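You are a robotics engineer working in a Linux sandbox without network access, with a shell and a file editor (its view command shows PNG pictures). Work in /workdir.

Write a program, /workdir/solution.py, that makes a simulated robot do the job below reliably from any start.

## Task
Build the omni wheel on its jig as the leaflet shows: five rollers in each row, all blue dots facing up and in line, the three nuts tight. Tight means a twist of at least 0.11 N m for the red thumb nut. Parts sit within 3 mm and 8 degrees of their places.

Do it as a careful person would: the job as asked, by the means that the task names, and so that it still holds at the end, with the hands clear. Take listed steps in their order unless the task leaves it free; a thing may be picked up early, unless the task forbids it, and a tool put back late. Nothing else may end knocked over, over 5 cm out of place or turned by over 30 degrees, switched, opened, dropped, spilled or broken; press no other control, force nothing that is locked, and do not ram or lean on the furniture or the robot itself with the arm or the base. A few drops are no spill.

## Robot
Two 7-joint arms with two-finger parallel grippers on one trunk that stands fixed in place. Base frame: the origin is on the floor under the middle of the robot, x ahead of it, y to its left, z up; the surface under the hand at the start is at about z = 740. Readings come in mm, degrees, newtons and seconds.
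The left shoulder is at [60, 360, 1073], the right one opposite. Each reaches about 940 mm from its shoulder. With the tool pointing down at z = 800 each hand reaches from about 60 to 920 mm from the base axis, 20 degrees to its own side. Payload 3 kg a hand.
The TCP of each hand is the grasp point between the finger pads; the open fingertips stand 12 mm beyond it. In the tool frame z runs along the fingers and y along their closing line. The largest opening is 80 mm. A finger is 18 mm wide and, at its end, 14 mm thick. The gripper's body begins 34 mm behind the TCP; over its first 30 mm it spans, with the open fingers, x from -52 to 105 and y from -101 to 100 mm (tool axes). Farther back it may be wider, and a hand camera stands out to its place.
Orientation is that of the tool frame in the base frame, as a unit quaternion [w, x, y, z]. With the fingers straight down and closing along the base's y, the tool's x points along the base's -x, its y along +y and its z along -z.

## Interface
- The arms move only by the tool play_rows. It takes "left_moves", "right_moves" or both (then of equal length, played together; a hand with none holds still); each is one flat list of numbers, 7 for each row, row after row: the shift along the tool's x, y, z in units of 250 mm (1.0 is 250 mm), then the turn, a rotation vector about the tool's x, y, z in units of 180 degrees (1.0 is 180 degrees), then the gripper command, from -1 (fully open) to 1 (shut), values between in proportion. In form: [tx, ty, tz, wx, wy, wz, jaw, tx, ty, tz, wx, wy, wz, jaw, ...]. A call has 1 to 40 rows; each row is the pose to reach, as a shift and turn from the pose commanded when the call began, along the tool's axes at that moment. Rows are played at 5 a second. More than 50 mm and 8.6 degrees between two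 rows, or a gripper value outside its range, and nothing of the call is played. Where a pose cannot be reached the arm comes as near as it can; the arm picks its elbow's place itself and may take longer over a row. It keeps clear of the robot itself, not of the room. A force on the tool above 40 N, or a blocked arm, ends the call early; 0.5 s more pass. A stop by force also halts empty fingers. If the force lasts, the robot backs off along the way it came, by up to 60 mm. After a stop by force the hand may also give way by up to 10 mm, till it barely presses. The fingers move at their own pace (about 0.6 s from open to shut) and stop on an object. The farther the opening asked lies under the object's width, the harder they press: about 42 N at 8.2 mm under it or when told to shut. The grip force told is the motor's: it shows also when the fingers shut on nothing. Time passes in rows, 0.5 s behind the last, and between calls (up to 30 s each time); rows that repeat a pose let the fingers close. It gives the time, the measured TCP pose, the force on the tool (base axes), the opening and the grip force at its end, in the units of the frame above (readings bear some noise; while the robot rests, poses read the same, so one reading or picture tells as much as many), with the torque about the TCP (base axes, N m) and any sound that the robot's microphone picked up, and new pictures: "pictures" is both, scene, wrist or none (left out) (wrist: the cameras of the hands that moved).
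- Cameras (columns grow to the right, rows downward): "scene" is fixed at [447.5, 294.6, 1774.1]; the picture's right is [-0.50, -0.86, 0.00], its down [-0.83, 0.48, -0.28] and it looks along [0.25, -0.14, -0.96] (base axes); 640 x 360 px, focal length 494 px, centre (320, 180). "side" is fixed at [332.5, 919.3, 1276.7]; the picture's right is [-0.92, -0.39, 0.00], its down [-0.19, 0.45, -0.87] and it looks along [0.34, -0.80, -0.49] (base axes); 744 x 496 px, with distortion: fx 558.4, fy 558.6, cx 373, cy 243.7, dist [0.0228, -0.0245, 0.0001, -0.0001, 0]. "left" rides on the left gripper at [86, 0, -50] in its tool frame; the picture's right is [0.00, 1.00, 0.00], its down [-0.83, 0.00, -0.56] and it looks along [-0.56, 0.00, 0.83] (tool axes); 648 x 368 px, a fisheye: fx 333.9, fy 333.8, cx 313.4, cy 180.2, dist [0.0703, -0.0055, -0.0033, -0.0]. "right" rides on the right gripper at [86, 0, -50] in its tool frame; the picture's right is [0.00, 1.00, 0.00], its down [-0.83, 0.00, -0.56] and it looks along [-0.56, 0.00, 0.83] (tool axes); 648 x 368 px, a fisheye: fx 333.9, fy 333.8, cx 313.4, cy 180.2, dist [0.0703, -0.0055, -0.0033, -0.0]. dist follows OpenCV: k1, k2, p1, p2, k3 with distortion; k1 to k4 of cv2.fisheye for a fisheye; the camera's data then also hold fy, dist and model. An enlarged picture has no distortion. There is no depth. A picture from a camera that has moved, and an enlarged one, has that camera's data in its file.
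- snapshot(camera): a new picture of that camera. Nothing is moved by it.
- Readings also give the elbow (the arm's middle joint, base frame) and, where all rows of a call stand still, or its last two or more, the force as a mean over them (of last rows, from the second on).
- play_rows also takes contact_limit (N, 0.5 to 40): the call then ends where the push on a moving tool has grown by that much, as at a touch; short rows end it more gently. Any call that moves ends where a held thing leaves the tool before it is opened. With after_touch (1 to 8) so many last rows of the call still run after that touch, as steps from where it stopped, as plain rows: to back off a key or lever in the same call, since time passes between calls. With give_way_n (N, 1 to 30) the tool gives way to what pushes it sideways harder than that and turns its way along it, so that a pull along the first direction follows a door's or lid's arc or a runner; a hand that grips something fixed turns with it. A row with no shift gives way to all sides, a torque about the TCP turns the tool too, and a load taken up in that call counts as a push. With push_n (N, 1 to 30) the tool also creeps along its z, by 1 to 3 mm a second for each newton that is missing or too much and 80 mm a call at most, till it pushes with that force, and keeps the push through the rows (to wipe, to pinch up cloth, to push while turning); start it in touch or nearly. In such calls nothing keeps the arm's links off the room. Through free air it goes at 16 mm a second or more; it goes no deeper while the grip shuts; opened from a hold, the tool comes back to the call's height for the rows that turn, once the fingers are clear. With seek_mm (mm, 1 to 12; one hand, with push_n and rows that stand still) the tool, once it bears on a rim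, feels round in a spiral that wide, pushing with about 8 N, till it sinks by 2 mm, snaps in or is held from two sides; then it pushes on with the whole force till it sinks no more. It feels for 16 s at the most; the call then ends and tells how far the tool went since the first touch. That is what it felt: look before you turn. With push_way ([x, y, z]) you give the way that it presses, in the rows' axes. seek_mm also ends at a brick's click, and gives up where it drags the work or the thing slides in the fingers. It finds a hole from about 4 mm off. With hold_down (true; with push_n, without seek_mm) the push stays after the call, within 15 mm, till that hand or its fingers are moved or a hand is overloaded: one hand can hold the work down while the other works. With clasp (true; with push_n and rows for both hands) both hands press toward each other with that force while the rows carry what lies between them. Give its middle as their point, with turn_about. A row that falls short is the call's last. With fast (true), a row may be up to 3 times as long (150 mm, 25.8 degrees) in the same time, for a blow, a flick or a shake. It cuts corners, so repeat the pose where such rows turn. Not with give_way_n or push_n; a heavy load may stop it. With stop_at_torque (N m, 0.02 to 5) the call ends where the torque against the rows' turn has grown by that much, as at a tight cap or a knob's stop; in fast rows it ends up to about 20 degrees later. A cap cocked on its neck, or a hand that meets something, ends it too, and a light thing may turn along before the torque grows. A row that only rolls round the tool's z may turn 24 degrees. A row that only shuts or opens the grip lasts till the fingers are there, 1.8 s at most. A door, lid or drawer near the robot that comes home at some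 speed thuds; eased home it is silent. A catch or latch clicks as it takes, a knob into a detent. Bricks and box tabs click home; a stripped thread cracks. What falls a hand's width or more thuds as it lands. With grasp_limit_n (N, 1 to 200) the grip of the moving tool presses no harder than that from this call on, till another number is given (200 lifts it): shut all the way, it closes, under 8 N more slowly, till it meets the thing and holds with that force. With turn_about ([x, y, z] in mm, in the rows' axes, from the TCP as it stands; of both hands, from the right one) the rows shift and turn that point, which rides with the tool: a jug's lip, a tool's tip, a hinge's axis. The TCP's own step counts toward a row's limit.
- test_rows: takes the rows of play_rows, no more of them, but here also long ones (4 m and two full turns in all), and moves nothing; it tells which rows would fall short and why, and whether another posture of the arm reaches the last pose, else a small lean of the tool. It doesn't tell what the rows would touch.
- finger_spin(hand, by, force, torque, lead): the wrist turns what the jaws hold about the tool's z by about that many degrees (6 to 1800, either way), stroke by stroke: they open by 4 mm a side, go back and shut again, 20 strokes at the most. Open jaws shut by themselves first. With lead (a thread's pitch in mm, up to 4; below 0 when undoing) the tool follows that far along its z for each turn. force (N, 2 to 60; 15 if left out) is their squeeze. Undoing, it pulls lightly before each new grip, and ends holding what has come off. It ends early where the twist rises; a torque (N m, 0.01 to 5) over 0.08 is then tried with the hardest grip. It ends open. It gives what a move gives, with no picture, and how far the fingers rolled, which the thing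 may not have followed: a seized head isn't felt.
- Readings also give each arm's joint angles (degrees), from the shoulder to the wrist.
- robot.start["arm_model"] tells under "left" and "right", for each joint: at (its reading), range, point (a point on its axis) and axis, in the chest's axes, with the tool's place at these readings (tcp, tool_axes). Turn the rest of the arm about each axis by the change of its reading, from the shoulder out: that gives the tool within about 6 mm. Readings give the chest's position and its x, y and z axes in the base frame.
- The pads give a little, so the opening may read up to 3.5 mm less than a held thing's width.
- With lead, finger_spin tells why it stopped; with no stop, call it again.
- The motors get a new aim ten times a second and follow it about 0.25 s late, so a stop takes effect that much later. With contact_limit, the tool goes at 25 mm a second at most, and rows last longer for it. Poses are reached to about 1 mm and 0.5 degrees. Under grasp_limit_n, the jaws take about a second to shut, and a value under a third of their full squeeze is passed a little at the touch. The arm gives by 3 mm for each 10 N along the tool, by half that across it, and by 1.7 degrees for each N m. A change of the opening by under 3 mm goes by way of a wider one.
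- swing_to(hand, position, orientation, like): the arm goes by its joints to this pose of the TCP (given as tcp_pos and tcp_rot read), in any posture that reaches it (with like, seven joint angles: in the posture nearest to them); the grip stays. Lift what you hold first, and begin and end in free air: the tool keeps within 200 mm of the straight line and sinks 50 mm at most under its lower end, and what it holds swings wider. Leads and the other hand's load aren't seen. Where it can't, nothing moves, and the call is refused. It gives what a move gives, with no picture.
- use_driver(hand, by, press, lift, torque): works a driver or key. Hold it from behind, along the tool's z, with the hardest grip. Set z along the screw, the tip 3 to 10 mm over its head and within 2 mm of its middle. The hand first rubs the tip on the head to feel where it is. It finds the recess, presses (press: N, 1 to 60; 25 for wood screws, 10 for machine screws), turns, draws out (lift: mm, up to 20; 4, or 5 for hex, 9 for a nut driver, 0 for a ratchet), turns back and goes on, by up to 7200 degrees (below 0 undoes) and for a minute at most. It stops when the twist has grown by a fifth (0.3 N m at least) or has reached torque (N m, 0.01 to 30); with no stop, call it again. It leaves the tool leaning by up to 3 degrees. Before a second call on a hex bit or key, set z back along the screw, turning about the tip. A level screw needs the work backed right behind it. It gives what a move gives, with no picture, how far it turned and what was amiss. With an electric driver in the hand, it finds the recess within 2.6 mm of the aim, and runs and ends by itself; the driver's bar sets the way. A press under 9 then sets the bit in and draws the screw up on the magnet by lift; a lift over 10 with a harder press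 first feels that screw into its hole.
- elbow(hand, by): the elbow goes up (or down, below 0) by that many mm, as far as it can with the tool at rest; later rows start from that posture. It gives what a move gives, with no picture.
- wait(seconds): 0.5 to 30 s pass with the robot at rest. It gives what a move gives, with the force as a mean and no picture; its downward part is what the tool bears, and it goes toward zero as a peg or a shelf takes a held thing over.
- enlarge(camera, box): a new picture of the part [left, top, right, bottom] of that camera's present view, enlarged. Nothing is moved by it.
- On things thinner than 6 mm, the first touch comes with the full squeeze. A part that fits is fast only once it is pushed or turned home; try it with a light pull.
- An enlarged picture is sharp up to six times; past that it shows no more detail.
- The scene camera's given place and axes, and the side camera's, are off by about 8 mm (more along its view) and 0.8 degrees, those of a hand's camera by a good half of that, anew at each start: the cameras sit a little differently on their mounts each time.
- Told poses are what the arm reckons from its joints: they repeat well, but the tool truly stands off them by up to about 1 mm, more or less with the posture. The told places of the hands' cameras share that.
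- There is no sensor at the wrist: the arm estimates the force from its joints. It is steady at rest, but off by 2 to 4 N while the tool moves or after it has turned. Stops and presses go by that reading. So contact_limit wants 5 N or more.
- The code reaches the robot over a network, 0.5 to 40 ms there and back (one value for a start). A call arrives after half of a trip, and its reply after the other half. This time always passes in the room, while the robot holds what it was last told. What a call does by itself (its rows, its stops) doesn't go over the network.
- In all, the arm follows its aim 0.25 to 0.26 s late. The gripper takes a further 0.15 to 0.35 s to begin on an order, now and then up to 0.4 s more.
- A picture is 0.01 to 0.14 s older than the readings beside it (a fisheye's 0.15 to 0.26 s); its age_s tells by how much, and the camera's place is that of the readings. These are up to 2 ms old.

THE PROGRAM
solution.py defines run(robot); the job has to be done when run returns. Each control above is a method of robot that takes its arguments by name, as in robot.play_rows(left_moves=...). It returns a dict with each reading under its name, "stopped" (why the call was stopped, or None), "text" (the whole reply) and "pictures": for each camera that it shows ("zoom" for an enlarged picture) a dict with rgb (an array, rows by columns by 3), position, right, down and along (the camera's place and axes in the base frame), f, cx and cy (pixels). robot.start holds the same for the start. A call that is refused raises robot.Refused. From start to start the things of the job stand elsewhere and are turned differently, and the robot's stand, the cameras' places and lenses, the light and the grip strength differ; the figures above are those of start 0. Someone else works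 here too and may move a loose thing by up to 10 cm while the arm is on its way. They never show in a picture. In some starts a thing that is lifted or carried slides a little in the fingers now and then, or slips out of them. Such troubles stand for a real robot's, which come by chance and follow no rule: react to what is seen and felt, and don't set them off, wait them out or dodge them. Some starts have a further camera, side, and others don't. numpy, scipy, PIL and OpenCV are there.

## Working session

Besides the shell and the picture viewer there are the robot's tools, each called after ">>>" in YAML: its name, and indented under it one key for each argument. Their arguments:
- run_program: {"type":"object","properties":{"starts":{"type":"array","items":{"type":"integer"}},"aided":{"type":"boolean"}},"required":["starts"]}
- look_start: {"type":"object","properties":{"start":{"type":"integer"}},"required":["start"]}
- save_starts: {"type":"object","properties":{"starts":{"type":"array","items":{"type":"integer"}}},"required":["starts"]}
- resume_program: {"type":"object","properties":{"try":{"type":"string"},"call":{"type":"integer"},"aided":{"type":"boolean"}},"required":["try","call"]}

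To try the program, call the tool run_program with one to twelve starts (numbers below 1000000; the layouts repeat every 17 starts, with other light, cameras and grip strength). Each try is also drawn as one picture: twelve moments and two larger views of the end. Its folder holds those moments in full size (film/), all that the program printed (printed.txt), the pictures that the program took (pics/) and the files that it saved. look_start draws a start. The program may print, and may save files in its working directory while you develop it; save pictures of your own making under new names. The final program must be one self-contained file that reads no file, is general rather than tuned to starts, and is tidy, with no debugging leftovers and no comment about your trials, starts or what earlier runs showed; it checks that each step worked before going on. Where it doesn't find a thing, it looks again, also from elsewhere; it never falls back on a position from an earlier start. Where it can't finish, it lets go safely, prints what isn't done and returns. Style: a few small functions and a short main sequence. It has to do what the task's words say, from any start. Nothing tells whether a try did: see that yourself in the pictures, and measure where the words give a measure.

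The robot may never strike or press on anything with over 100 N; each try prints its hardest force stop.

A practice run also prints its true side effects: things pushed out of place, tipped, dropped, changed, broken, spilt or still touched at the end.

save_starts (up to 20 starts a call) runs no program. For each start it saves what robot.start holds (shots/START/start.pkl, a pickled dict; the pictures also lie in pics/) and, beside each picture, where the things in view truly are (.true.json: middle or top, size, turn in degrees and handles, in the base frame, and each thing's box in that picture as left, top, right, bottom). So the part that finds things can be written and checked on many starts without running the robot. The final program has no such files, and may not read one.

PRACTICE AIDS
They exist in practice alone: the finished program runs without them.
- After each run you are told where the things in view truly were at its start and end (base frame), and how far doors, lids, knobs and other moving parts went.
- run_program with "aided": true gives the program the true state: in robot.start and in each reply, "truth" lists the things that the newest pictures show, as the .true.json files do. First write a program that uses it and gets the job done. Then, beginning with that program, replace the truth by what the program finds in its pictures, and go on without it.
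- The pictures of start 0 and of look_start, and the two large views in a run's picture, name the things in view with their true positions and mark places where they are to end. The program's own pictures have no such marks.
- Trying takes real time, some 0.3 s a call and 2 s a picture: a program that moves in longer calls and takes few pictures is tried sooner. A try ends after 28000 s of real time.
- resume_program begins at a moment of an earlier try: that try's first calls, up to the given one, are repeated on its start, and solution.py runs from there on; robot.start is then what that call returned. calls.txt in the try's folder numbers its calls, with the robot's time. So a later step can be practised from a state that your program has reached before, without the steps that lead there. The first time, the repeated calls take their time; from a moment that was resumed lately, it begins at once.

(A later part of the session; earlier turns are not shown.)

```bash
cd /workdir/dev; ls; cat mk.sh; cat p1_vision.py
```

```text
dbg.py
e1.py
e2.py
e3.py
e4.py
g1.py
g2.py
g3.py
g4.py
g5.py
g6.py
g7.py
lib0.py
load.py
mk.sh
mont.py
old_p1.py
old_p2.py
only_nuts.py
p1_vision.py
p2_hand.py
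p3_plan.py
p4_task.py
show.py
stop_nuts.py
t_plan.py
t_rec.py
t_survey.py
t_why.py
torque_test.py
util.py
vis0.py
x1.py
x2.py
x_common.py
#!/bin/sh
cd /workdir/dev; cat p1_vision.py p2_hand.py p3_plan.py p4_task.py "$@" > ../solution.py; python3 -m py_compile ../solution.py; wc -l ../solution.py
"""Builds the omni wheel on its jig: rollers, middle plate, rollers, side plate, nuts.

Lengths are in mm and angles in degrees; a pose is a 4 x 4 matrix in the base frame.
"""
from contextlib import suppress
from copy import copy
from dataclasses import dataclass
from itertools import product

import cv2
import numpy as np
from numpy.linalg import inv, norm
from scipy import ndimage
from scipy.optimize import least_squares
from scipy.spatial.transform import Rotation

# ---------------------------------------------------------------- the kit's measures

TABLE_Z = 740.0
BOARD = 170.0, 340.0, 8.0   # half depth, half width and thickness of the board round the jig
JIG = 30.6                  # the hub's top face over the board
RIM = 60.35                 # radius of the hub and the plates
CORE = 30.1                 # from the wheel's axis to the back of a roller's pocket
POCKET = 17.65              # half the width of a pocket
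AXLE = 51.0                 # from the wheel's axis to a roller's axle
AXLE_DEPTH = 2.4            # a seated axle lies this far under the plate's top face
STUD_CIRCLE = 21.0
STUD_HEIGHT = 39.4
PITCH = 0.8
TIGHT = 0.17                # N m


# ---------------------------------------------------------------- poses

def shift(x=0.0, y=0.0, z=0.0):
    pose = np.eye(4)
    pose[:3, 3] = x, y, z
    return pose


def turn(x=0.0, y=0.0, z=0.0):
    pose = np.eye(4)
    pose[:3, :3] = cv2.Rodrigues(np.radians([x, y, z]))[0]
    return pose


def down(yaw=0.0, pitch=0.0):
    """Fingers down; at yaw 0 the camera is on the robot's side, and pitch lifts it over the fingers."""
    return turn(z=yaw) @ turn(y=180 + pitch)


def from_numbers(numbers):
    return shift(*numbers[:3]) @ turn(*numbers[3:])


def to_numbers(pose):
    return np.r_[pose[:3, 3], Rotation.from_matrix(pose[:3, :3]).as_rotvec(degrees=True)]


def place(pose):
    return pose[:3, 3]


def apply(pose, points):
    return np.asarray(points) @ pose[:3, :3].T + pose[:3, 3]


def moved_to(pose, point):
    return shift(*(point - place(pose))) @ pose


def heading(vector):
    return np.degrees(np.arctan2(vector[1], vector[0]))


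def angle_between(a, b):
    return np.degrees(np.arccos(np.clip(np.dot(a, b) / norm(a) / norm(b), -1, 1)))


def apart(a, b):
    """Distance between two poses, seen from above."""
    return norm(a[:2, 3] - b[:2, 3])


def close(a, b, distance, angle):
    way = to_numbers(inv(a) @ b)
    return norm(way[:3]) < distance and norm(way[3:]) < angle


def between(start, end, step):
    """Poses along the straight way from start to end, without the first."""
    way = to_numbers(inv(start) @ end)
    count = int(max(norm(way[:3]) / step, norm(way[3:]) / 8.4)) + 1
    return [start @ from_numbers(way * (i + 1) / count) for i in range(count)]


# ---------------------------------------------------------------- the parts
# Edges are arrays of point pairs: a point on the edge and one just further along it.

def line(a, b, count):
    share = np.linspace(0, 1, count + 2)[1:-1, None, None] + [[0], [0.01]]
    return np.array(a) + share * np.subtract(b, a)


def arc(middle, radius, count, start=0.0, end=360.0):
    angle = np.radians(start + (end - start) * (np.arange(count)[:, None] + [0.5, 0.51]) / count)
    return middle + radius * np.stack([np.cos(angle), np.sin(angle), 0 * angle], -1)


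def ring(middle, radius, count):
    return arc(middle, radius, count)[:, 0]


def lathe(profile):
    """Corners of the solid that (radius, height) pairs sweep round z."""
    return np.vstack([ring([0, 0, z], radius, 48) for radius, z in profile])


def polar(radius, angle):
    return apply(turn(z=angle), [radius, 0, 0])


ORIGIN = np.zeros(3)
STUDS = [polar(STUD_CIRCLE, angle) for angle in (0, 120, 240)]
DOT = polar(21.55, 60)


@dataclass(eq=False)
class Grip:
    pose: np.ndarray            # of the tool, in the part's frame
    width: float
    drawback: float = 0.0       # a part can be fitted only from a grip without one


@dataclass(eq=False)
class Part:
    name: str
    hull: np.ndarray            # corners of its convex hull
    rests: list                 # for each side that it can lie on, its attitudes there
    slack: list                 # how freely it may shift along and turn round its axes, for a fit
    twins: list                 # turns that leave it looking the same
    grips: list
    edges: np.ndarray = None    # of a plate's top face; round parts are known by their silhouette
    first_pocket: float = 0.0
    thickness: float = 0.0


@dataclass(eq=False)
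class Thing:
    part: Part
    pose: np.ndarray


def plate_edges(first_pocket, slots, holes):
    pocket = [line([CORE, -POCKET, 0], [CORE, POCKET, 0], 12), arc(ORIGIN, RIM, 14, 18, 54)]
    for side in (-1, 1):
        wall, end, near, far = side * POCKET, side * 24.75, AXLE - 2.25, AXLE + 2.25
        pocket.append(line([CORE, wall, 0], [near if slots else 58, wall, 0], 8))
        if slots:
            pocket += [line([near, wall, 0], [near, end, 0], 3), line([far, wall, 0], [far, end, 0], 3),
                       line([near, end, 0], [far, end, 0], 2)]
    edges = [apply(turn(z=first_pocket + 72 * i), np.vstack(pocket)) for i in range(5)]
    return np.vstack(edges + [arc(middle, radius, int(8 + 2 * radius)) for middle, radius in holes + [(DOT, 4.42)]])


def plate(name, thickness, first_pocket, slots, holes):
    """A plate's frame is on its top face, with x through a stud. It is held in the corners of two pockets."""
    grips = [Grip(turn(z=first_pocket + 72 * i) @ shift(16.8, 0, max(3, 13.8 - thickness)) @ down(yaw), 56)
             for i, yaw in product(range(5), (0, 180))]
    return Part(name, lathe([(RIM, 0), (RIM, -thickness), (40, -thickness), (20, -thickness)]),
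                [[turn(z=angle) for angle in range(0, 72, 4)]], [9, 9, 15, 5, 5, 5], [np.eye(4)], grips,
                plate_edges(first_pocket, slots, holes), first_pocket, thickness)


def roller():
    """A roller's axle is its y axis. It is held by its end faces, over the pins, or else across the barrel."""
    barrel = lathe([(11.4 - s * s / 123, s) for s in np.linspace(-17, 17, 13)])
    twins = [turn(z=flip) @ turn(y=roll) for flip, roll in product((0, 180), range(-40, 41, 5))]
    across = [Grip(down(90, pitch) @ shift(z=-8.5), 21.5, 1) for pitch in range(-30, 41, 5)]
    return Part("roller", apply(turn(x=90), barrel), [[turn(z=angle) for angle in range(0, 180, 10)]],
                [8, 8, 8, 8, 0.01, 8], twins, [Grip(down() @ shift(z=-15.8), 33)] + across)


def nut():
    """A nut's axis is its z axis. Slanted grips reach under things, the steepest stand a lying nut up."""
    rests = [[np.eye(4)], [turn(z=angle) @ turn(y=90) for angle in range(0, 180, 15)],
             [turn(z=angle) @ turn(y=lean) for angle, lean in product(range(0, 360, 20), (30, 60))]]
    twins = [turn(y=flip) @ turn(z=angle) for flip, angle in product((0, 180), range(0, 360, 15))]
    slanted = [Grip(shift(aside, 0, abs(pitch) / 6.2 - 4) @ down(0, pitch) @ shift(z=-12), 13, 1 + abs(aside))
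               for pitch, aside in product(range(-30, 31, 10), (0, -3, 3, -6, 6))]
    steep = [Grip(down(0, pitch) @ shift(z=-10.5), 13, 1) for pitch in (70, -60)]
    by_faces = Grip(turn(x=90) @ shift(z=-8.5), 10.5, 20)
    return Part("nut", lathe([(6.65, -5.6), (7.4, -4.85), (7.4, 4.85), (6.65, 5.6)]), rests,
                [8, 8, 8, 0.7, 0.7, 0.01], twins, [Grip(down() @ shift(z=-8.5), 13), *steep, *slanted, by_faces])


BORES = [(ORIGIN, 11.9)] + [(stud, 2.75) for stud in STUDS]
HUB = plate("hub", 14.7, 0, True, [(polar(9, 90), 2.25), (polar(9, -90), 2.25)])
MIDDLE = plate("middle plate", 23.5, 36, True, BORES)
SIDE = plate("side plate", 9.0, 36, False, BORES)
PLATES = HUB, MIDDLE, SIDE
ROLLER, NUT = roller(), nut()


def size(part):
    return norm(part.hull, axis=1).max()


def corners(thing):
    return apply(thing.pose, thing.part.hull)


# ---------------------------------------------------------------- seeing

def camera_pose(picture):
    pose = shift(*picture["position"])
    pose[:3, :3] = Rotation.from_matrix(np.c_[picture["right"], picture["down"], picture["along"]]).as_matrix()
    return pose


def project(lens, camera, points):
    """Pixels at which a camera with that pose sees the points."""
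    local = apply(inv(camera), points)
    flat = local[..., :2] / np.maximum(local[..., 2:], 5.0)
    if lens.get("model") == "fisheye":
        radius = np.maximum(norm(flat, axis=-1, keepdims=True), 1e-9)
        angle = np.arctan(radius)
        flat = flat / radius * angle * np.polyval([*lens["dist"][::-1], 1], angle ** 2)
    return flat * [lens["f"], lens.get("fy", lens["f"])] + [lens["cx"] - 0.5, lens["cy"] - 0.5]


def sample(image, pixels):
    grid = np.clip(pixels, -9, 9999).astype(np.float32).reshape(len(pixels), -1, 2)
    return cv2.remap(image, grid, None, cv2.INTER_LINEAR).reshape(pixels.shape[:-1] + image.shape[2:])


class View:
    """A hand camera's picture, with the camera's pose."""

    def __init__(self, picture, camera):
        self.picture, self.camera = picture, camera
        self.rgb = cv2.GaussianBlur(picture["rgb"].astype(np.float32), (0, 0), 1.0)
        self.tone = 16 * np.sqrt(self.rgb)
        self.clear = np.pad(np.ones(np.subtract(self.rgb.shape[:2], 6), np.float32), 3)

    def project(self, points):
        return project(self.picture, self.camera, points)

    def behind(self, bodies):
        """The same view, without what these convex bodies hide."""
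        view = copy(self)
        view.clear = self.clear.copy()
        for points in bodies:
            cv2.fillConvexPoly(view.clear, cv2.convexHull(self.project(points).round().astype(np.int32)), 0)
        return view

    def sees(self, points):
        return sample(self.clear, self.project(points)) > 0.99

    def colours(self, points):
        return sample(self.rgb, self.project(points))

    def slant(self, points):
        """Tangent of the angle between the line of sight and the vertical."""
        ray = points - place(self.camera)
        return norm(ray[..., :2], axis=-1) / np.abs(ray[..., 2])

    def pixel_size(self, point):
        return norm(point - place(self.camera)) / self.picture["f"]

    def at_height(self, points, z):
        """Where the lines of sight through the points reach that height."""
        eye = place(self.camera)
        return eye + (points - eye) * (z - eye[2]) / (points[..., 2:] - eye[2])

    def middle(self, z):
        return self.at_height(apply(self.camera, [0, 0, 100]), z)


def level_grid(middle, half, step):
    offsets = np.arange(-round(half / step), round(half / step) + 1) * step
    return middle + np.stack(np.meshgrid(offsets, offsets, [0.0], indexing="ij"), -1)[:, :, 0]


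def outline(view, part, pose):
    """The part's edges as they show in this view, in the part's frame."""
    if part in PLATES:
        return part.edges
    pixels = view.project(apply(pose, part.hull))
    order = cv2.convexHull(pixels.astype(np.float32), returnPoints=False)[:, 0]
    order = np.r_[order, order[0]]
    way = np.r_[0, np.cumsum(norm(np.diff(pixels[order], axis=0), axis=1))]
    stops = (np.arange(80)[:, None] + [0.0, 0.05]) * way[-1] / 80
    return np.stack([np.interp(stops, way, column) for column in part.hull[order].T], -1)


def find_edges(view, edges, reach):
    """For each edge: the nearest real edge within reach pixels, its normal, and its sharpness from 0 to 1."""
    pixels, further = np.moveaxis(view.project(edges), 1, 0)
    along = (further - pixels) / (norm(further - pixels, axis=1, keepdims=True) + 1e-12)
    normal = along[:, ::-1] * [-1, 1]
    steps = np.arange(-reach - 1, reach + 1.01, 0.5)
    across = pixels[:, None] + steps[:, None] * normal[:, None]
    profile = sum(sample(view.tone, across + k * along[:, None]) for k in (-1.5, 0, 1.5)) / 3
    slope = 2 * norm(np.gradient(profile, axis=1), axis=2)
    before, here, after = slope[:, :-2], slope[:, 1:-1], slope[:, 2:]
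    peaks = (here > before) & (here >= after) & (here > 2.0) & (sample(view.clear, across)[:, 1:-1] > 0.99)
    sharpness = peaks * np.minimum(here / 12, 1)
    best = np.arange(len(edges)), (sharpness * np.exp(-(steps[1:-1] / reach) ** 2)).argmax(1)
    bend = np.minimum(before[best] - 2 * here[best] + after[best], -1e-6)
    offset = steps[1:-1][best[1]] + np.clip(0.25 * (before[best] - after[best]) / bend, -0.5, 0.5)
    return pixels + offset[:, None] * normal, normal, sharpness[best] * view.sees(edges[:, 0])


def misfit(view, edges, found):
    pixels, normal, sharpness = found
    return ((view.project(edges[:, 0]) - pixels) * normal).sum(1) * (sharpness > 0)


def agreement(view, edges, roughness=0.25):
    """The share of the edges in sight that lie on an edge of the picture."""
    tolerance = max(0.9, roughness / view.pixel_size(edges.mean((0, 1))))
    found = find_edges(view, edges, 3 * tolerance)
    hits = (np.abs(misfit(view, edges, found)) < tolerance) * np.sqrt(found[2])
    return hits.sum() / max(view.sees(edges[:, 0]).sum(), 0.25 * len(edges))


def soften(errors, scale):
    """Residuals whose squares give the Cauchy loss, so that stray edges count little."""
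    return np.sign(errors) * np.sqrt(np.log1p((errors / scale) ** 2))


def fit(view, part, pose, slack, reaches=(3.0, 2.0, 1.2, 0.7, 0.5)):
    """Moves the pose, within about slack along and round its own axes, till its outline fits the view."""
    change = np.zeros(6)
    for reach in reaches:
        now = pose @ from_numbers(change)
        edges, pixels = outline(view, part, now), max(2.0, reach / view.pixel_size(place(now)))
        found = find_edges(view, apply(now, edges), pixels)

        def residuals(numbers):
            errors = misfit(view, apply(pose @ from_numbers(numbers), edges), found)
            return np.r_[found[2] * soften(errors, pixels / 4), numbers / slack]

        change = least_squares(residuals, change, max_nfev=12).x
    return pose @ from_numbers(change)


def edge_directions(view, grid):
    """Edges on a level grid as complex numbers of twice their angle, at most 1 long."""
    tone = sample(view.tone, view.project(grid))
    slope = np.gradient(tone, axis=0) + 1j * np.gradient(tone, axis=1)
    field = -(slope ** 2).sum(2) / ((np.abs(slope) ** 2).sum(2) + 16)
    return ndimage.gaussian_filter(field * ndimage.binary_erosion(view.sees(grid), iterations=2), 1.0)


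def search(view, part, attitudes, middle, radius, count=1):
    """Slides the part level by up to radius round middle; gives the best matches, each at a place of its own."""
    step = max(size(part) / 50, radius / 110, view.pixel_size(middle))
    pad = round(2 * size(part) / step)
    grid = level_grid(middle, radius + pad * step, step)
    field, scores = edge_directions(view, grid), []
    span = len(field) - 2 * pad
    for attitude in attitudes:
        pose = moved_to(attitude, middle)
        flat = (view.at_height(apply(pose, outline(view, part, pose)), middle[2]) - middle)[..., :2] / step
        weights = np.exp(-2j * np.angle((flat[:, 1] - flat[:, 0]) @ [1, 1j])).astype(np.complex64)
        cells = np.clip(flat[:, 0].round().astype(int) + pad, 0, 2 * pad)
        scores.append(sum(weight * field[i:i + span, j:j + span] for (i, j), weight in zip(cells, weights)).real)
    best, which = np.max(scores, 0), np.argmax(scores, 0)
    peaks = np.argwhere(best == ndimage.maximum_filter(best, pad))
    peaks = peaks[np.argsort(-best[tuple(peaks.T)])[:count]]
    return [moved_to(attitudes[which[i, j]], grid[i + pad, j + pad]) for i, j in peaks]


def hues(rgb):
    """Red against green and blue against green, as logarithms."""
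    level = np.log(rgb + 6.0)
    return level[..., 0] - level[..., 1], level[..., 2] - level[..., 1]


def is_red(rgb):
    red, blue = hues(rgb)
    return (red > 0.3) & (red + blue > 0.33) & (red + 3 * blue > 0)


def is_orange(rgb):
    red, blue = hues(rgb)
    return (red > 0.33) & (blue < -0.22)


def is_black(rgb):
    red, blue = hues(rgb)
    return (np.abs(red) < 0.22) & (np.abs(blue - red) < 0.36) & (rgb.max(-1) < 125)


def likeness(view, part, pose):
    """How well, from 0 to 1, outline and colour show that part there."""
    edges = outline(view, part, pose)
    merit = agreement(view, apply(pose, edges), 0.4 if part is NUT else 0.25)
    if part in PLATES:
        return merit
    right = (is_red if part is NUT else is_black)(view.colours(apply(pose, 0.7 * edges[:, 0])))
    return merit * min(1.0, right.mean() / 0.7)


def dot_contrast(view, pose):
    """How much bluer a plate is at its dot than beside it."""
    inner, outer = (apply(pose, ring(DOT, radius, 16)) for radius in (2.2, 7.0))
    if view.sees(inner).mean() < 0.5:
        return 0.0
    blueness = [-np.median(np.subtract(*hues(view.colours(points)))) for points in (inner, outer)]
    return blueness[0] - blueness[1]


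def identify_plate(view, found):
    """Tells which plate has the outline that was found, and turns it by its blue dot."""
    orange = is_orange(view.colours(apply(found.pose, ring(ORIGIN, 27, 32)))).mean() > 0.5
    part = MIDDLE if orange else SIDE if agreement(view, apply(found.pose, arc(*BORES[0], 32))) > 0.55 else HUB
    turns = [found.pose @ turn(z=found.part.first_pocket - part.first_pocket + 72 * i) for i in range(5)]
    pose = max(turns, key=lambda turned: dot_contrast(view, turned))
    return Thing(part, pose) if dot_contrast(view, pose) > 0.1 else None


def shadow(pose):
    """Corners of the dark patch under a roller, where its own edge can't be told."""
    points = apply(pose, 0.85 * ROLLER.hull)
    points[:, 2] = apply(pose, ROLLER.hull)[:, 2].min()
    return points


def recognise(view, part, near, radius):
    """The thing of that shape lying within radius of a point, if there is one; likelier poses are preferred."""
    best, best_pose = 0.0, None
    for attitudes, rise in product(part.rests, (0, 0.04, -0.04, 0.08)):
        pose, = search(view, part, attitudes, near + rise * (place(view.camera) - near), radius)
        lit = view.behind([shadow(pose)] if part is ROLLER else [])
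        pose = fit(lit, part, pose, part.slack, np.geomspace(1 + size(part) / 12, 0.5, 5))
        merit = likeness(lit, part, pose)
        if merit > best + 0.04:
            best, best_pose = merit, pose
        if best > 0.88:
            break
    if best < (0.6 if part in PLATES else 0.72):
        return None
    return identify_plate(view, Thing(part, best_pose)) if part in PLATES else Thing(part, best_pose)


def candidates(view, part, floor):
    """Places in a wide view where such a part seems to lie on a floor of that height."""
    if part in PLATES:
        poses = [fit(view, part, pose, part.slack, (6, 4, 2)) for rise in (30, 8)
                 for pose in search(view, part, part.rests[0], view.middle(floor + rise), 220, 3)]
        return [place(pose) for pose in poses
                if likeness(view, part, pose) > 0.45 and view.sees(apply(pose, part.edges[:, 0])).mean() > 0.6]
    grid = level_grid(view.middle(floor + 7), 330, 1.5)
    rgb, seen = view.colours(grid), view.sees(grid) & (view.slant(grid) < 1.2)
    if part is NUT:
        mask, width = is_red(rgb), 9
    else:
        light = rgb.max(-1)
        mask, width = (light < 0.68 * ndimage.grey_closing(light, 31)) & is_black(rgb), 13
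    share = ndimage.gaussian_filter(1.0 * (mask & seen), width / 3)
    whole = ndimage.minimum_filter(seen, 2 * width)
    return list(grid[(share == ndimage.maximum_filter(share, 2 * width)) & (share > 0.3) & whole])
```

```bash
cd /workdir/dev; cat p2_hand.py p3_plan.py
```

```text
# ---------------------------------------------------------------- the hands

class Setback(Exception):
    """A step that didn't work."""


def finger_hulls(opening):
    """Corners of both pads and both shanks, in the tool's frame."""
    pad = np.array(list(product((-9.5, 9.5), (-0.5, 15), (-5.6, 11.8))))
    shank = np.array([(x, y, z) for x in (-10.5, 10.5) for y, z in ((8, -5), (17, -5), (16, -24), (27, -24))])
    return [(piece + [0, opening / 2, 0]) * [1, side, 1] for piece in (pad, shank) for side in (-1, 1)]


FINGER = np.array([(x, y, z) for z, thickness in ((12, 14), (8, 15), (3, 16), (-4, 17), (-14, 22), (-24, 27))
                   for x, y in product(np.linspace(-9.5, 9.5, 5), np.linspace(0, thickness, 4))])
BODY = np.array([*product(range(-22, 23, 11), range(-104, 105, 8), [-33]),
                 *product((-30, 30), (-104, 104), [-105]),
                 *((x, y, z) for y in (-18, -6, 6, 18) for x, z in (
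                     (-55, -85), (-55, -43), (-44, -43), (-33, -43), (50, -72), (65, -58), (86, -45), (108, -66)))])


def gripper_points(opening):
    """Points all over the fingers and the underside of the gripper and its camera, in the tool's frame."""
    finger = FINGER + [0, opening / 2, 0]
    return np.vstack([finger, finger * [1, -1, 1], BODY])


class Hand:
    """One arm with its gripper and its camera."""

    def __init__(self, robot, name):
        self.robot, self.name, self.reading = robot, name, robot.start
        self.side = 1 if name == "left" else -1
        self.shoulder = np.add(robot.start["chest position"], robot.start["arm_model"][name]["point"][0])
        self.home = moved_to(down(), self.shoulder + [290, 60 * self.side, -60])
        self.offset = np.eye(4)     # from the arm's own reckoning to the frame that both arms share
        self.mount = np.eye(4)      # how the camera sits off its told pose
        self.lens = robot.start["pictures"][name]
        self.eye = inv(self.pose()) @ camera_pose(self.lens)
        self.aim, self.opening = self.pose(), self.width()
        self.grip = None
        self.load = None            # the held thing, with its pose in the tool's frame

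    def pose(self):
        pose = shift(*self.reading[f"{self.name}_tcp_pos"])
        pose[:3, :3] = Rotation.from_quat(np.roll(self.reading[f"{self.name}_tcp_rot"], -1)).as_matrix()
        return self.offset @ pose

    def width(self):
        return float(np.clip(self.reading[f"{self.name}_gripper_width"], 0, 80))

    def holds(self):
        return self.load is not None and abs(self.width() - self.grip.width) < 3

    def bearing(self, point):
        return heading(point - self.shoulder)

    def twist(self, pose):
        """How far the wrist is rolled from where the camera faces away from the shoulder."""
        lowest = -45 * self.side - 180
        return (heading(pose[:3, 1]) - 90 - self.bearing(place(pose)) - lowest) % 360 + lowest

    def posture(self, pose):
        """Distance from the shoulder to the wrist, and the angle between the forearm and the tool."""
        x, y, z = (self.shoulder - place(pose)) @ pose[:3, :3]
        across, along = np.hypot(x, y) - 88, -z - 207
        stretch = np.hypot(across, along)
        forearm = np.arccos(min(1, (stretch ** 2 + 393 ** 2 - 327 ** 2) / (2 * 393 * stretch)))
        return stretch, np.degrees(np.arctan2(across, along) - forearm) - 12

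    def effort(self, pose):
        """How awkward a pose is for this arm; infinite where it can't take it."""
        lean, twist = angle_between(pose[:3, 2], [0, 0, -1]), self.side * self.twist(pose)
        stretch, bend = self.posture(pose)
        across = -self.side * pose[1, 3]
        if lean > 42 or stretch > 712 or bend < -18 or across > 230 or not -190 < twist < 100:
            return np.inf
        return lean / 8 + abs(twist) / 100 + stretch / 200 + max(0, stretch - 690, 10 - bend, (across - 120) / 3) / 10

    def within_reach(self, pose, limit=700):
        """The pose, drawn toward the shoulder as far as it needs to be."""
        excess = max(0, self.posture(pose)[0] - limit)
        return shift(*polar(-excess, self.bearing(place(pose)))) @ pose

    def viewpoint(self, point, distance, twist=0, pitch=15):
        """A pose from which the camera looks at the point."""
        attitude = down(self.bearing(point) + twist, pitch)
        return self.within_reach(shift(*point) @ attitude @ shift(*-apply(self.eye, [0, 0, distance])))

    def call(self, control, **arguments):
        try:
            return getattr(self.robot, control)(**arguments)
        except self.robot.Refused as refusal:
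            raise Setback(f"{control} was refused: {refusal}") from refusal

    def play(self, poses, **options):
        """Moves through the poses, and tells whether the hand got to the last."""
        for first in range(0, len(poses), 40):
            batch = poses[first:first + 40]
            rows = [[*to_numbers(inv(self.aim) @ pose) / np.repeat([250, 180], 3), 1 - self.opening / 40]
                    for pose in batch]
            self.reading = self.call("play_rows", **{f"{self.name}_moves": np.ravel(rows).tolist()}, **options)
            self.aim = batch[-1]
            if self.reading["stopped"] or "out of reach" in self.reading["text"]:
                reached = moved_to(self.aim, place(self.pose()))
                self.aim = reached if close(reached, self.pose(), 1, 1) else self.pose()
                return False
        return True

    def swing(self, pose):
        """Rises, and goes to a high pose by the joints, which also brings the arm back into its usual posture."""
        if self.aim[2, 3] < TABLE_Z + 180:
            self.move(self.within_reach(shift(z=TABLE_Z + 185 - self.aim[2, 3]) @ self.aim, 712), 45)
        own = inv(self.offset) @ pose
        usual = [-self.side * self.bearing(place(pose)), 20, 0, 110, 0, 50, self.side * self.twist(pose)]
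        self.reading = self.call("swing_to", hand=self.name, position=place(own).tolist(), like=np.array(usual).tolist(),
                                 orientation=np.roll(Rotation.from_matrix(own[:3, :3]).as_quat(), 1).tolist())
        self.aim = pose

    def move(self, pose, step=30.0, **options):
        return self.play(between(self.aim, pose, step) + [pose], **options)

    def set_fingers(self, opening, **options):
        self.opening = opening
        self.play([self.aim] * 3, **options)

    def settle(self, pose, tolerance):
        """Brings the measured pose, and not just the commanded one, to that pose."""
        for _ in range(5):
            if close(self.pose(), pose, tolerance, 2 * tolerance):
                break
            self.move(self.aim @ from_numbers(0.7 * to_numbers(inv(self.pose()) @ pose)))

    def spin(self):
        """Screws the nut between the fingers down for a while; tells whether it was tight from the first."""
        self.reading = self.call("finger_spin", hand=self.name, by=1800, force=20, torque=TIGHT, lead=PITCH)
        self.aim, self.opening, self.load = self.pose(), self.width(), None
        return "torque asked" in (self.reading["stopped"] or "") and self.reading["fingers rolled"] < 90

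    def view(self, picture):
        view = View(picture, self.offset @ camera_pose(picture) @ self.mount)
        return view.behind(apply(self.pose(), hull) for hull in finger_hulls(self.width()))

    def look_round(self):
        return self.view(self.call("snapshot", camera=self.name)["pictures"][self.name])

    def look_at(self, point, radius):
        """An enlarged picture of what lies within radius of a point."""
        camera = self.pose() @ self.eye @ self.mount
        pixels = project(self.lens, camera, apply(moved_to(camera, point), ring(ORIGIN, radius, 12)))
        limit = np.array(self.lens["rgb"].shape[1::-1])
        low = np.clip(pixels.min(0), 0, limit - 60)
        box = np.r_[low, np.clip(pixels.max(0), low + 60, limit)].astype(int).tolist()
        return self.view(self.call("enlarge", camera=self.name, box=box)["pictures"]["zoom"])


def find_hub(hands):
    """The hub's rough pose, and the hand that now stands over it."""
    for (x, y), hand in product(((690, 20), (690, 280), (500, 100), (500, 350)), hands):
        point = np.array([x, y * hand.side, TABLE_Z])
        hand.swing(hand.viewpoint(point, 340, -hand.bearing(point)))
        for near in candidates(hand.look_round(), SIDE, TABLE_Z):
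            thing = recognise(hand.look_at(near, 85), SIDE, near, 12)
            if thing and thing.part is HUB:
                return hand, thing.pose
        hand.swing(hand.home)
    raise Setback("the hub isn't to be seen")


def calibrate(hand, hub):
    """Learns from the hub, seen from many sides, how the camera sits; gives the hub's pose as this arm has it."""
    hub = shift(*hub[:2, 3], TABLE_Z + BOARD[2] + JIG) @ turn(z=heading(hub[:3, 0]))
    sights = []
    for twist, pitch, aside in ((-95, 25, 0), (-70, -10, -70), (0, 0, -80), (0, 0, 80), (70, -10, 70), (95, 25, 0)):
        pose = hand.viewpoint(place(hub), 220, -hand.side * twist, pitch) @ shift(y=-hand.side * aside)
        hand.play(between(hand.aim, pose, 45) + [pose] * 4)
        view = hand.look_at(place(hub), 90)
        thing = recognise(view, HUB, place(hub), 25)
        if thing and close(thing.pose, hub, 30, 10):
            sights.append((view, view.camera, find_edges(view, apply(thing.pose, HUB.edges), 3)))
    if len(sights) < 4:
        raise Setback("the hub isn't seen well enough")

    def residuals(numbers):
        errors = [30 * numbers[9:11]]
        for view, told, found in sights:
            view.camera = told @ from_numbers(numbers[:6])
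            errors.append(misfit(view, apply(hub @ from_numbers(numbers[6:]), HUB.edges), found))
        return np.concatenate(errors)

    numbers = least_squares(residuals, np.zeros(12), loss="soft_l1").x
    hand.mount = from_numbers(numbers[:6])
    return hub @ shift(*numbers[6:9]) @ turn(z=numbers[11])


# ---------------------------------------------------------------- planning

@dataclass(eq=False)
class Seat:
    part: Part
    pose: np.ndarray            # in the hub's frame
    entry: float                # the part is lined up this far over its seat
    release: float              # and lowered to this height
    filled: bool = False
    tight: bool = False


def wheel_steps():
    """The leaflet's steps, each with the seats that it fills."""
    def row(z, first):
        return [Seat(ROLLER, turn(z=first + 72 * i) @ shift(AXLE, 0, z - AXLE_DEPTH), 15, 0) for i in range(5)]

    top = MIDDLE.thickness + SIDE.thickness
    return {"lower rollers": row(0, HUB.first_pocket),
            "middle plate": [Seat(MIDDLE, shift(z=MIDDLE.thickness), STUD_HEIGHT + 3, 0.3)],
            "upper rollers": row(MIDDLE.thickness, MIDDLE.first_pocket),
            "side plate": [Seat(SIDE, shift(z=top), STUD_HEIGHT - MIDDLE.thickness + 3, 6.8)],
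            "nuts": [Seat(NUT, shift(*stud) @ shift(z=top + 5.6), 10, 3.5) for stud in STUDS]}


def cylinder(points, radius, bottom, top):
    """Distance of the points from an upright cylinder; below 0 inside it."""
    return np.max([norm(points[:, :2], axis=1) - radius, bottom - points[:, 2], points[:, 2] - top], 0)


def distance(thing, points):
    part, local = thing.part, apply(inv(thing.pose), points)
    if part is ROLLER:
        return np.minimum(cylinder(local[:, [0, 2, 1]], 11.2, -17, 17), cylinder(local[:, [0, 2, 1]], 2, -24, 24))
    if part is NUT:
        return cylinder(local, 7.4, -5.6, 5.6)
    radius, angle = norm(local[:, :2], axis=1), np.radians((heading(local.T) - part.first_pocket + 36) % 72 - 36)
    depth = part.thickness / 2 if part is MIDDLE else np.inf
    in_pocket = np.min([radius * np.cos(angle) - CORE, POCKET - radius * np.abs(np.sin(angle)), local[:, 2] + depth], 0)
    return np.maximum(cylinder(local, RIM, -part.thickness, 0), in_pocket)


class Bench:
    """The hands, and what is known of the things on the table."""

    def __init__(self, hands, hub, seats):
        self.hands, self.seats = hands, seats
        self.jig = self.hub = hub   # the hub has a little play on its jig
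        self.board = shift(*hub[:2, 3], TABLE_Z) @ turn(z=(heading(hub[:3, 0]) + 90) % 180 - 90)
        self.posts = [(place(hub), 41, -HUB.thickness), (place(hub), STUD_CIRCLE + 3, STUD_HEIGHT)]
        self.loose = []
        self.failed = []            # tool poses at which something was in the way

    def wheel(self):
        return [Thing(HUB, self.hub)] + [Thing(seat.part, self.hub @ seat.pose) for seat in self.seats if seat.filled]

    def missing(self, part):
        """How many such parts are still needed and not found."""
        needed = sum(seat.part is part and not seat.filled for seat in self.seats)
        return max(0, needed - sum(thing.part is part for thing in self.loose))

    def over_floor(self, points, margin=0):
        """Least distance of the points from the table and the board, with a margin round its edge."""
        x, y, z = apply(inv(self.board), points).T
        outside = np.maximum(abs(x) - BOARD[0], abs(y) - BOARD[1]) - margin
        return np.minimum(z, np.maximum(outside, z - BOARD[2])).min()

    def room(self, points, but=None):
        """Least distance of the points from the things, the posts and the leaflet that leans behind the board."""
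        x, y, z = apply(inv(self.board), points).T
        gaps = [np.maximum(0.84 * (BOARD[0] + 10 - x) + 0.54 * z, abs(y) - 260)]
        gaps += [cylinder(points - point, radius, -np.inf, top) for point, radius, top in self.posts]
        low, high = points.min(0), points.max(0)
        gaps += [distance(thing, points) for thing in self.loose + self.wheel() if thing is not but
                 and norm(place(thing.pose) - np.clip(place(thing.pose), low, high)) < size(thing.part) + 60]
        return np.min(gaps)

    def risk(self, tool, opening, thing=None):
        """A cost for coming close to other things on the last stretch to that pose."""
        points = np.vstack([apply(tool @ shift(z=-back), gripper_points(opening)) for back in (0, 3, 6, 12, 25)])
        gap = self.room(points, thing)
        if gap < 0.5 or self.over_floor(points, 3) < 0.2:
            return np.inf
        return max(0, 24 / gap - 3) + 12 * sum(close(tool, pose, 10, 20) for pose in self.failed)

    def hidden(self, thing, camera):
        return self.room(np.linspace(place(thing.pose), place(camera), 40), thing) < 4


def cheapest(options, surcharge):
    """The (cost, ...) option that costs least with its surcharge, which is worked out only where it matters."""
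    least, best = np.inf, None
    for cost, *option in sorted(options, key=lambda option: option[0]):
        if cost >= least:
            break
        cost += surcharge(*option)
        if cost < least:
            least, best = cost, option
    return best


def turning(hand, pose):
    return abs(hand.twist(pose) - hand.twist(hand.aim)) / 100


def is_at(hand, pose):
    return apart(hand.aim, pose) < 12 and close(hand.aim, pose, 12, 16)


def ways_to_fit(bench, hand, grip, seats):
    """(cost, seat, twin) for each way in which this hand can fit a part from that grip, fingers straight down."""
    ways = []
    for seat in [] if grip.drawback else seats:
        tools = [(twin, bench.hub @ seat.pose @ twin @ grip.pose) for twin in seat.part.twins if twin[2, 2] > 0.999]
        shared = all(other.posture(tools[0][1])[0] < 700 for other in bench.hands)
        ways += [(hand.effort(tool) + 4 * shared, seat, twin) for twin, tool in tools]
    return [way for way in ways if way[0] < np.inf]


def way_to_pick(bench, thing, seats):
    """The best hand, grip and tool pose for a thing; best of all is one that leads straight to a seat."""
    options = []
    for hand, grip in product(bench.hands, thing.part.grips):
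        onward = min([way[0] for way in ways_to_fit(bench, hand, grip, seats)], default=30 + grip.drawback)
        for twin in thing.part.twins:
            tool = thing.pose @ twin @ grip.pose
            if tool[2, 2] < -0.7:
                over = tool @ shift(z=-55)
                cost = max(hand.effort(tool), hand.effort(over)) + turning(hand, tool) - 3 * is_at(hand, over)
                options.append((onward + cost, hand, grip, tool))
    return cheapest(options, lambda hand, grip, tool: bench.risk(tool, grip.width + 11, thing)
                    + 15 * bench.hidden(thing, tool @ shift(z=-55) @ hand.eye))


def way_to_put_down(bench, hand):
    """A tool pose that lays the held thing on the bare table before the board, with room round it for both hands."""
    part, grip = hand.load.part, hand.grip.pose
    pitch = np.degrees(np.arcsin(grip[2, 0]))
    options = []
    for x, y, twist in product((40, 70, 100, 130), range(-175, 176, 25), range(-90, 91, 45)):
        spot = np.array([bench.board[0, 3] - BOARD[0] - size(part) - x, y, TABLE_Z])
        tool = moved_to(down(hand.bearing(spot) + twist, np.clip(pitch, -30, 40)) @ inv(grip), spot) @ grip
        tool = shift(z=TABLE_Z + 0.6 - apply(tool @ inv(grip), part.hull)[:, 2].min()) @ tool
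        later = max(other.effort(shift(*spot) @ down(other.bearing(spot))) for other in bench.hands)
        options.append((hand.effort(tool) + turning(hand, tool) + later + x / 50, tool))

    def crowding(tool):
        gap = bench.room(apply(tool @ inv(grip), part.hull))
        return bench.risk(tool, hand.grip.width + 11) + (max(0, 50 - gap) / 3 if gap > 8 else np.inf)

    return cheapest(options, crowding)


def route(bench, hand, goal, step):
    """Poses from the hand to the goal: low, clear of everything, and with a small load round the wheel."""
    start, load = hand.aim, hand.load
    track = np.linspace(place(start), place(goal), 400) - place(bench.hub)
    if load and load.part not in PLATES and apart(start, goal) > 25:
        track[1:-1, :2] *= np.maximum(1, 85 / norm(track[1:-1, :2], axis=1, keepdims=True))
    way = np.r_[0, np.cumsum(norm(np.diff(track, axis=0), axis=1))]
    twists = [hand.twist(pose) for pose in (start, goal)]
    leans = [to_numbers(inv(down(heading(pose[:3, 1]) - 90)) @ pose)[3:] for pose in (start, goal)]
    swing = twists[1] - twists[0] + hand.bearing(place(goal)) - hand.bearing(place(start))
    count = 2 + int(max(1.1 * way[-1] / step, np.hypot(swing, norm(leans[1] - leans[0])) / 7.5))
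    points = np.vstack([gripper_points(max(hand.opening, hand.width()))] + ([corners(load)[::3]] if load else []))
    poses, heights = [], []
    for share in np.linspace(0, 1, count):
        point = place(bench.hub) + [np.interp(share * way[-1], way, column) for column in track.T]
        lean = leans[0] + share * (leans[1] - leans[0])
        pose = hand.within_reach(shift(*point) @ down(heading(start[:3, 1]) - 90 + share * swing) @ turn(*lean), 712)
        poses.append(pose)
        while bench.room(apply(pose, points)) < 11 or bench.over_floor(apply(pose, points)) < 32:
            pose = shift(z=4) @ pose
        heights.append(pose[2, 3])
    heights = ndimage.maximum_filter1d(heights, 3)
    stops = [start] + [shift(z=z - pose[2, 3]) @ pose for pose, z in zip(poses, heights)] + [goal]
    return [pose for a, b in zip(stops, stops[1:]) for pose in between(a, b, step)] + [goal] * 2


def travel(bench, hand, goal):
    """Takes a hand to the goal, with the other one out of its way."""
    for other in bench.hands:
        if other is not hand and not close(other.aim, other.home, 20, 10):
            other.swing(other.home)
    step = 28 if hand.load else 48
    if hand.play(route(bench, hand, goal, step)):
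        return
    if not hand.reading["stopped"]:
        hand.swing(hand.home)
        if hand.play(route(bench, hand, goal, step)):
            return
    bench.failed.append(goal @ shift(z=55))
    raise Setback(f"the {hand.name} hand didn't arrive: {hand.reading['stopped'] or 'out of reach'}")
```

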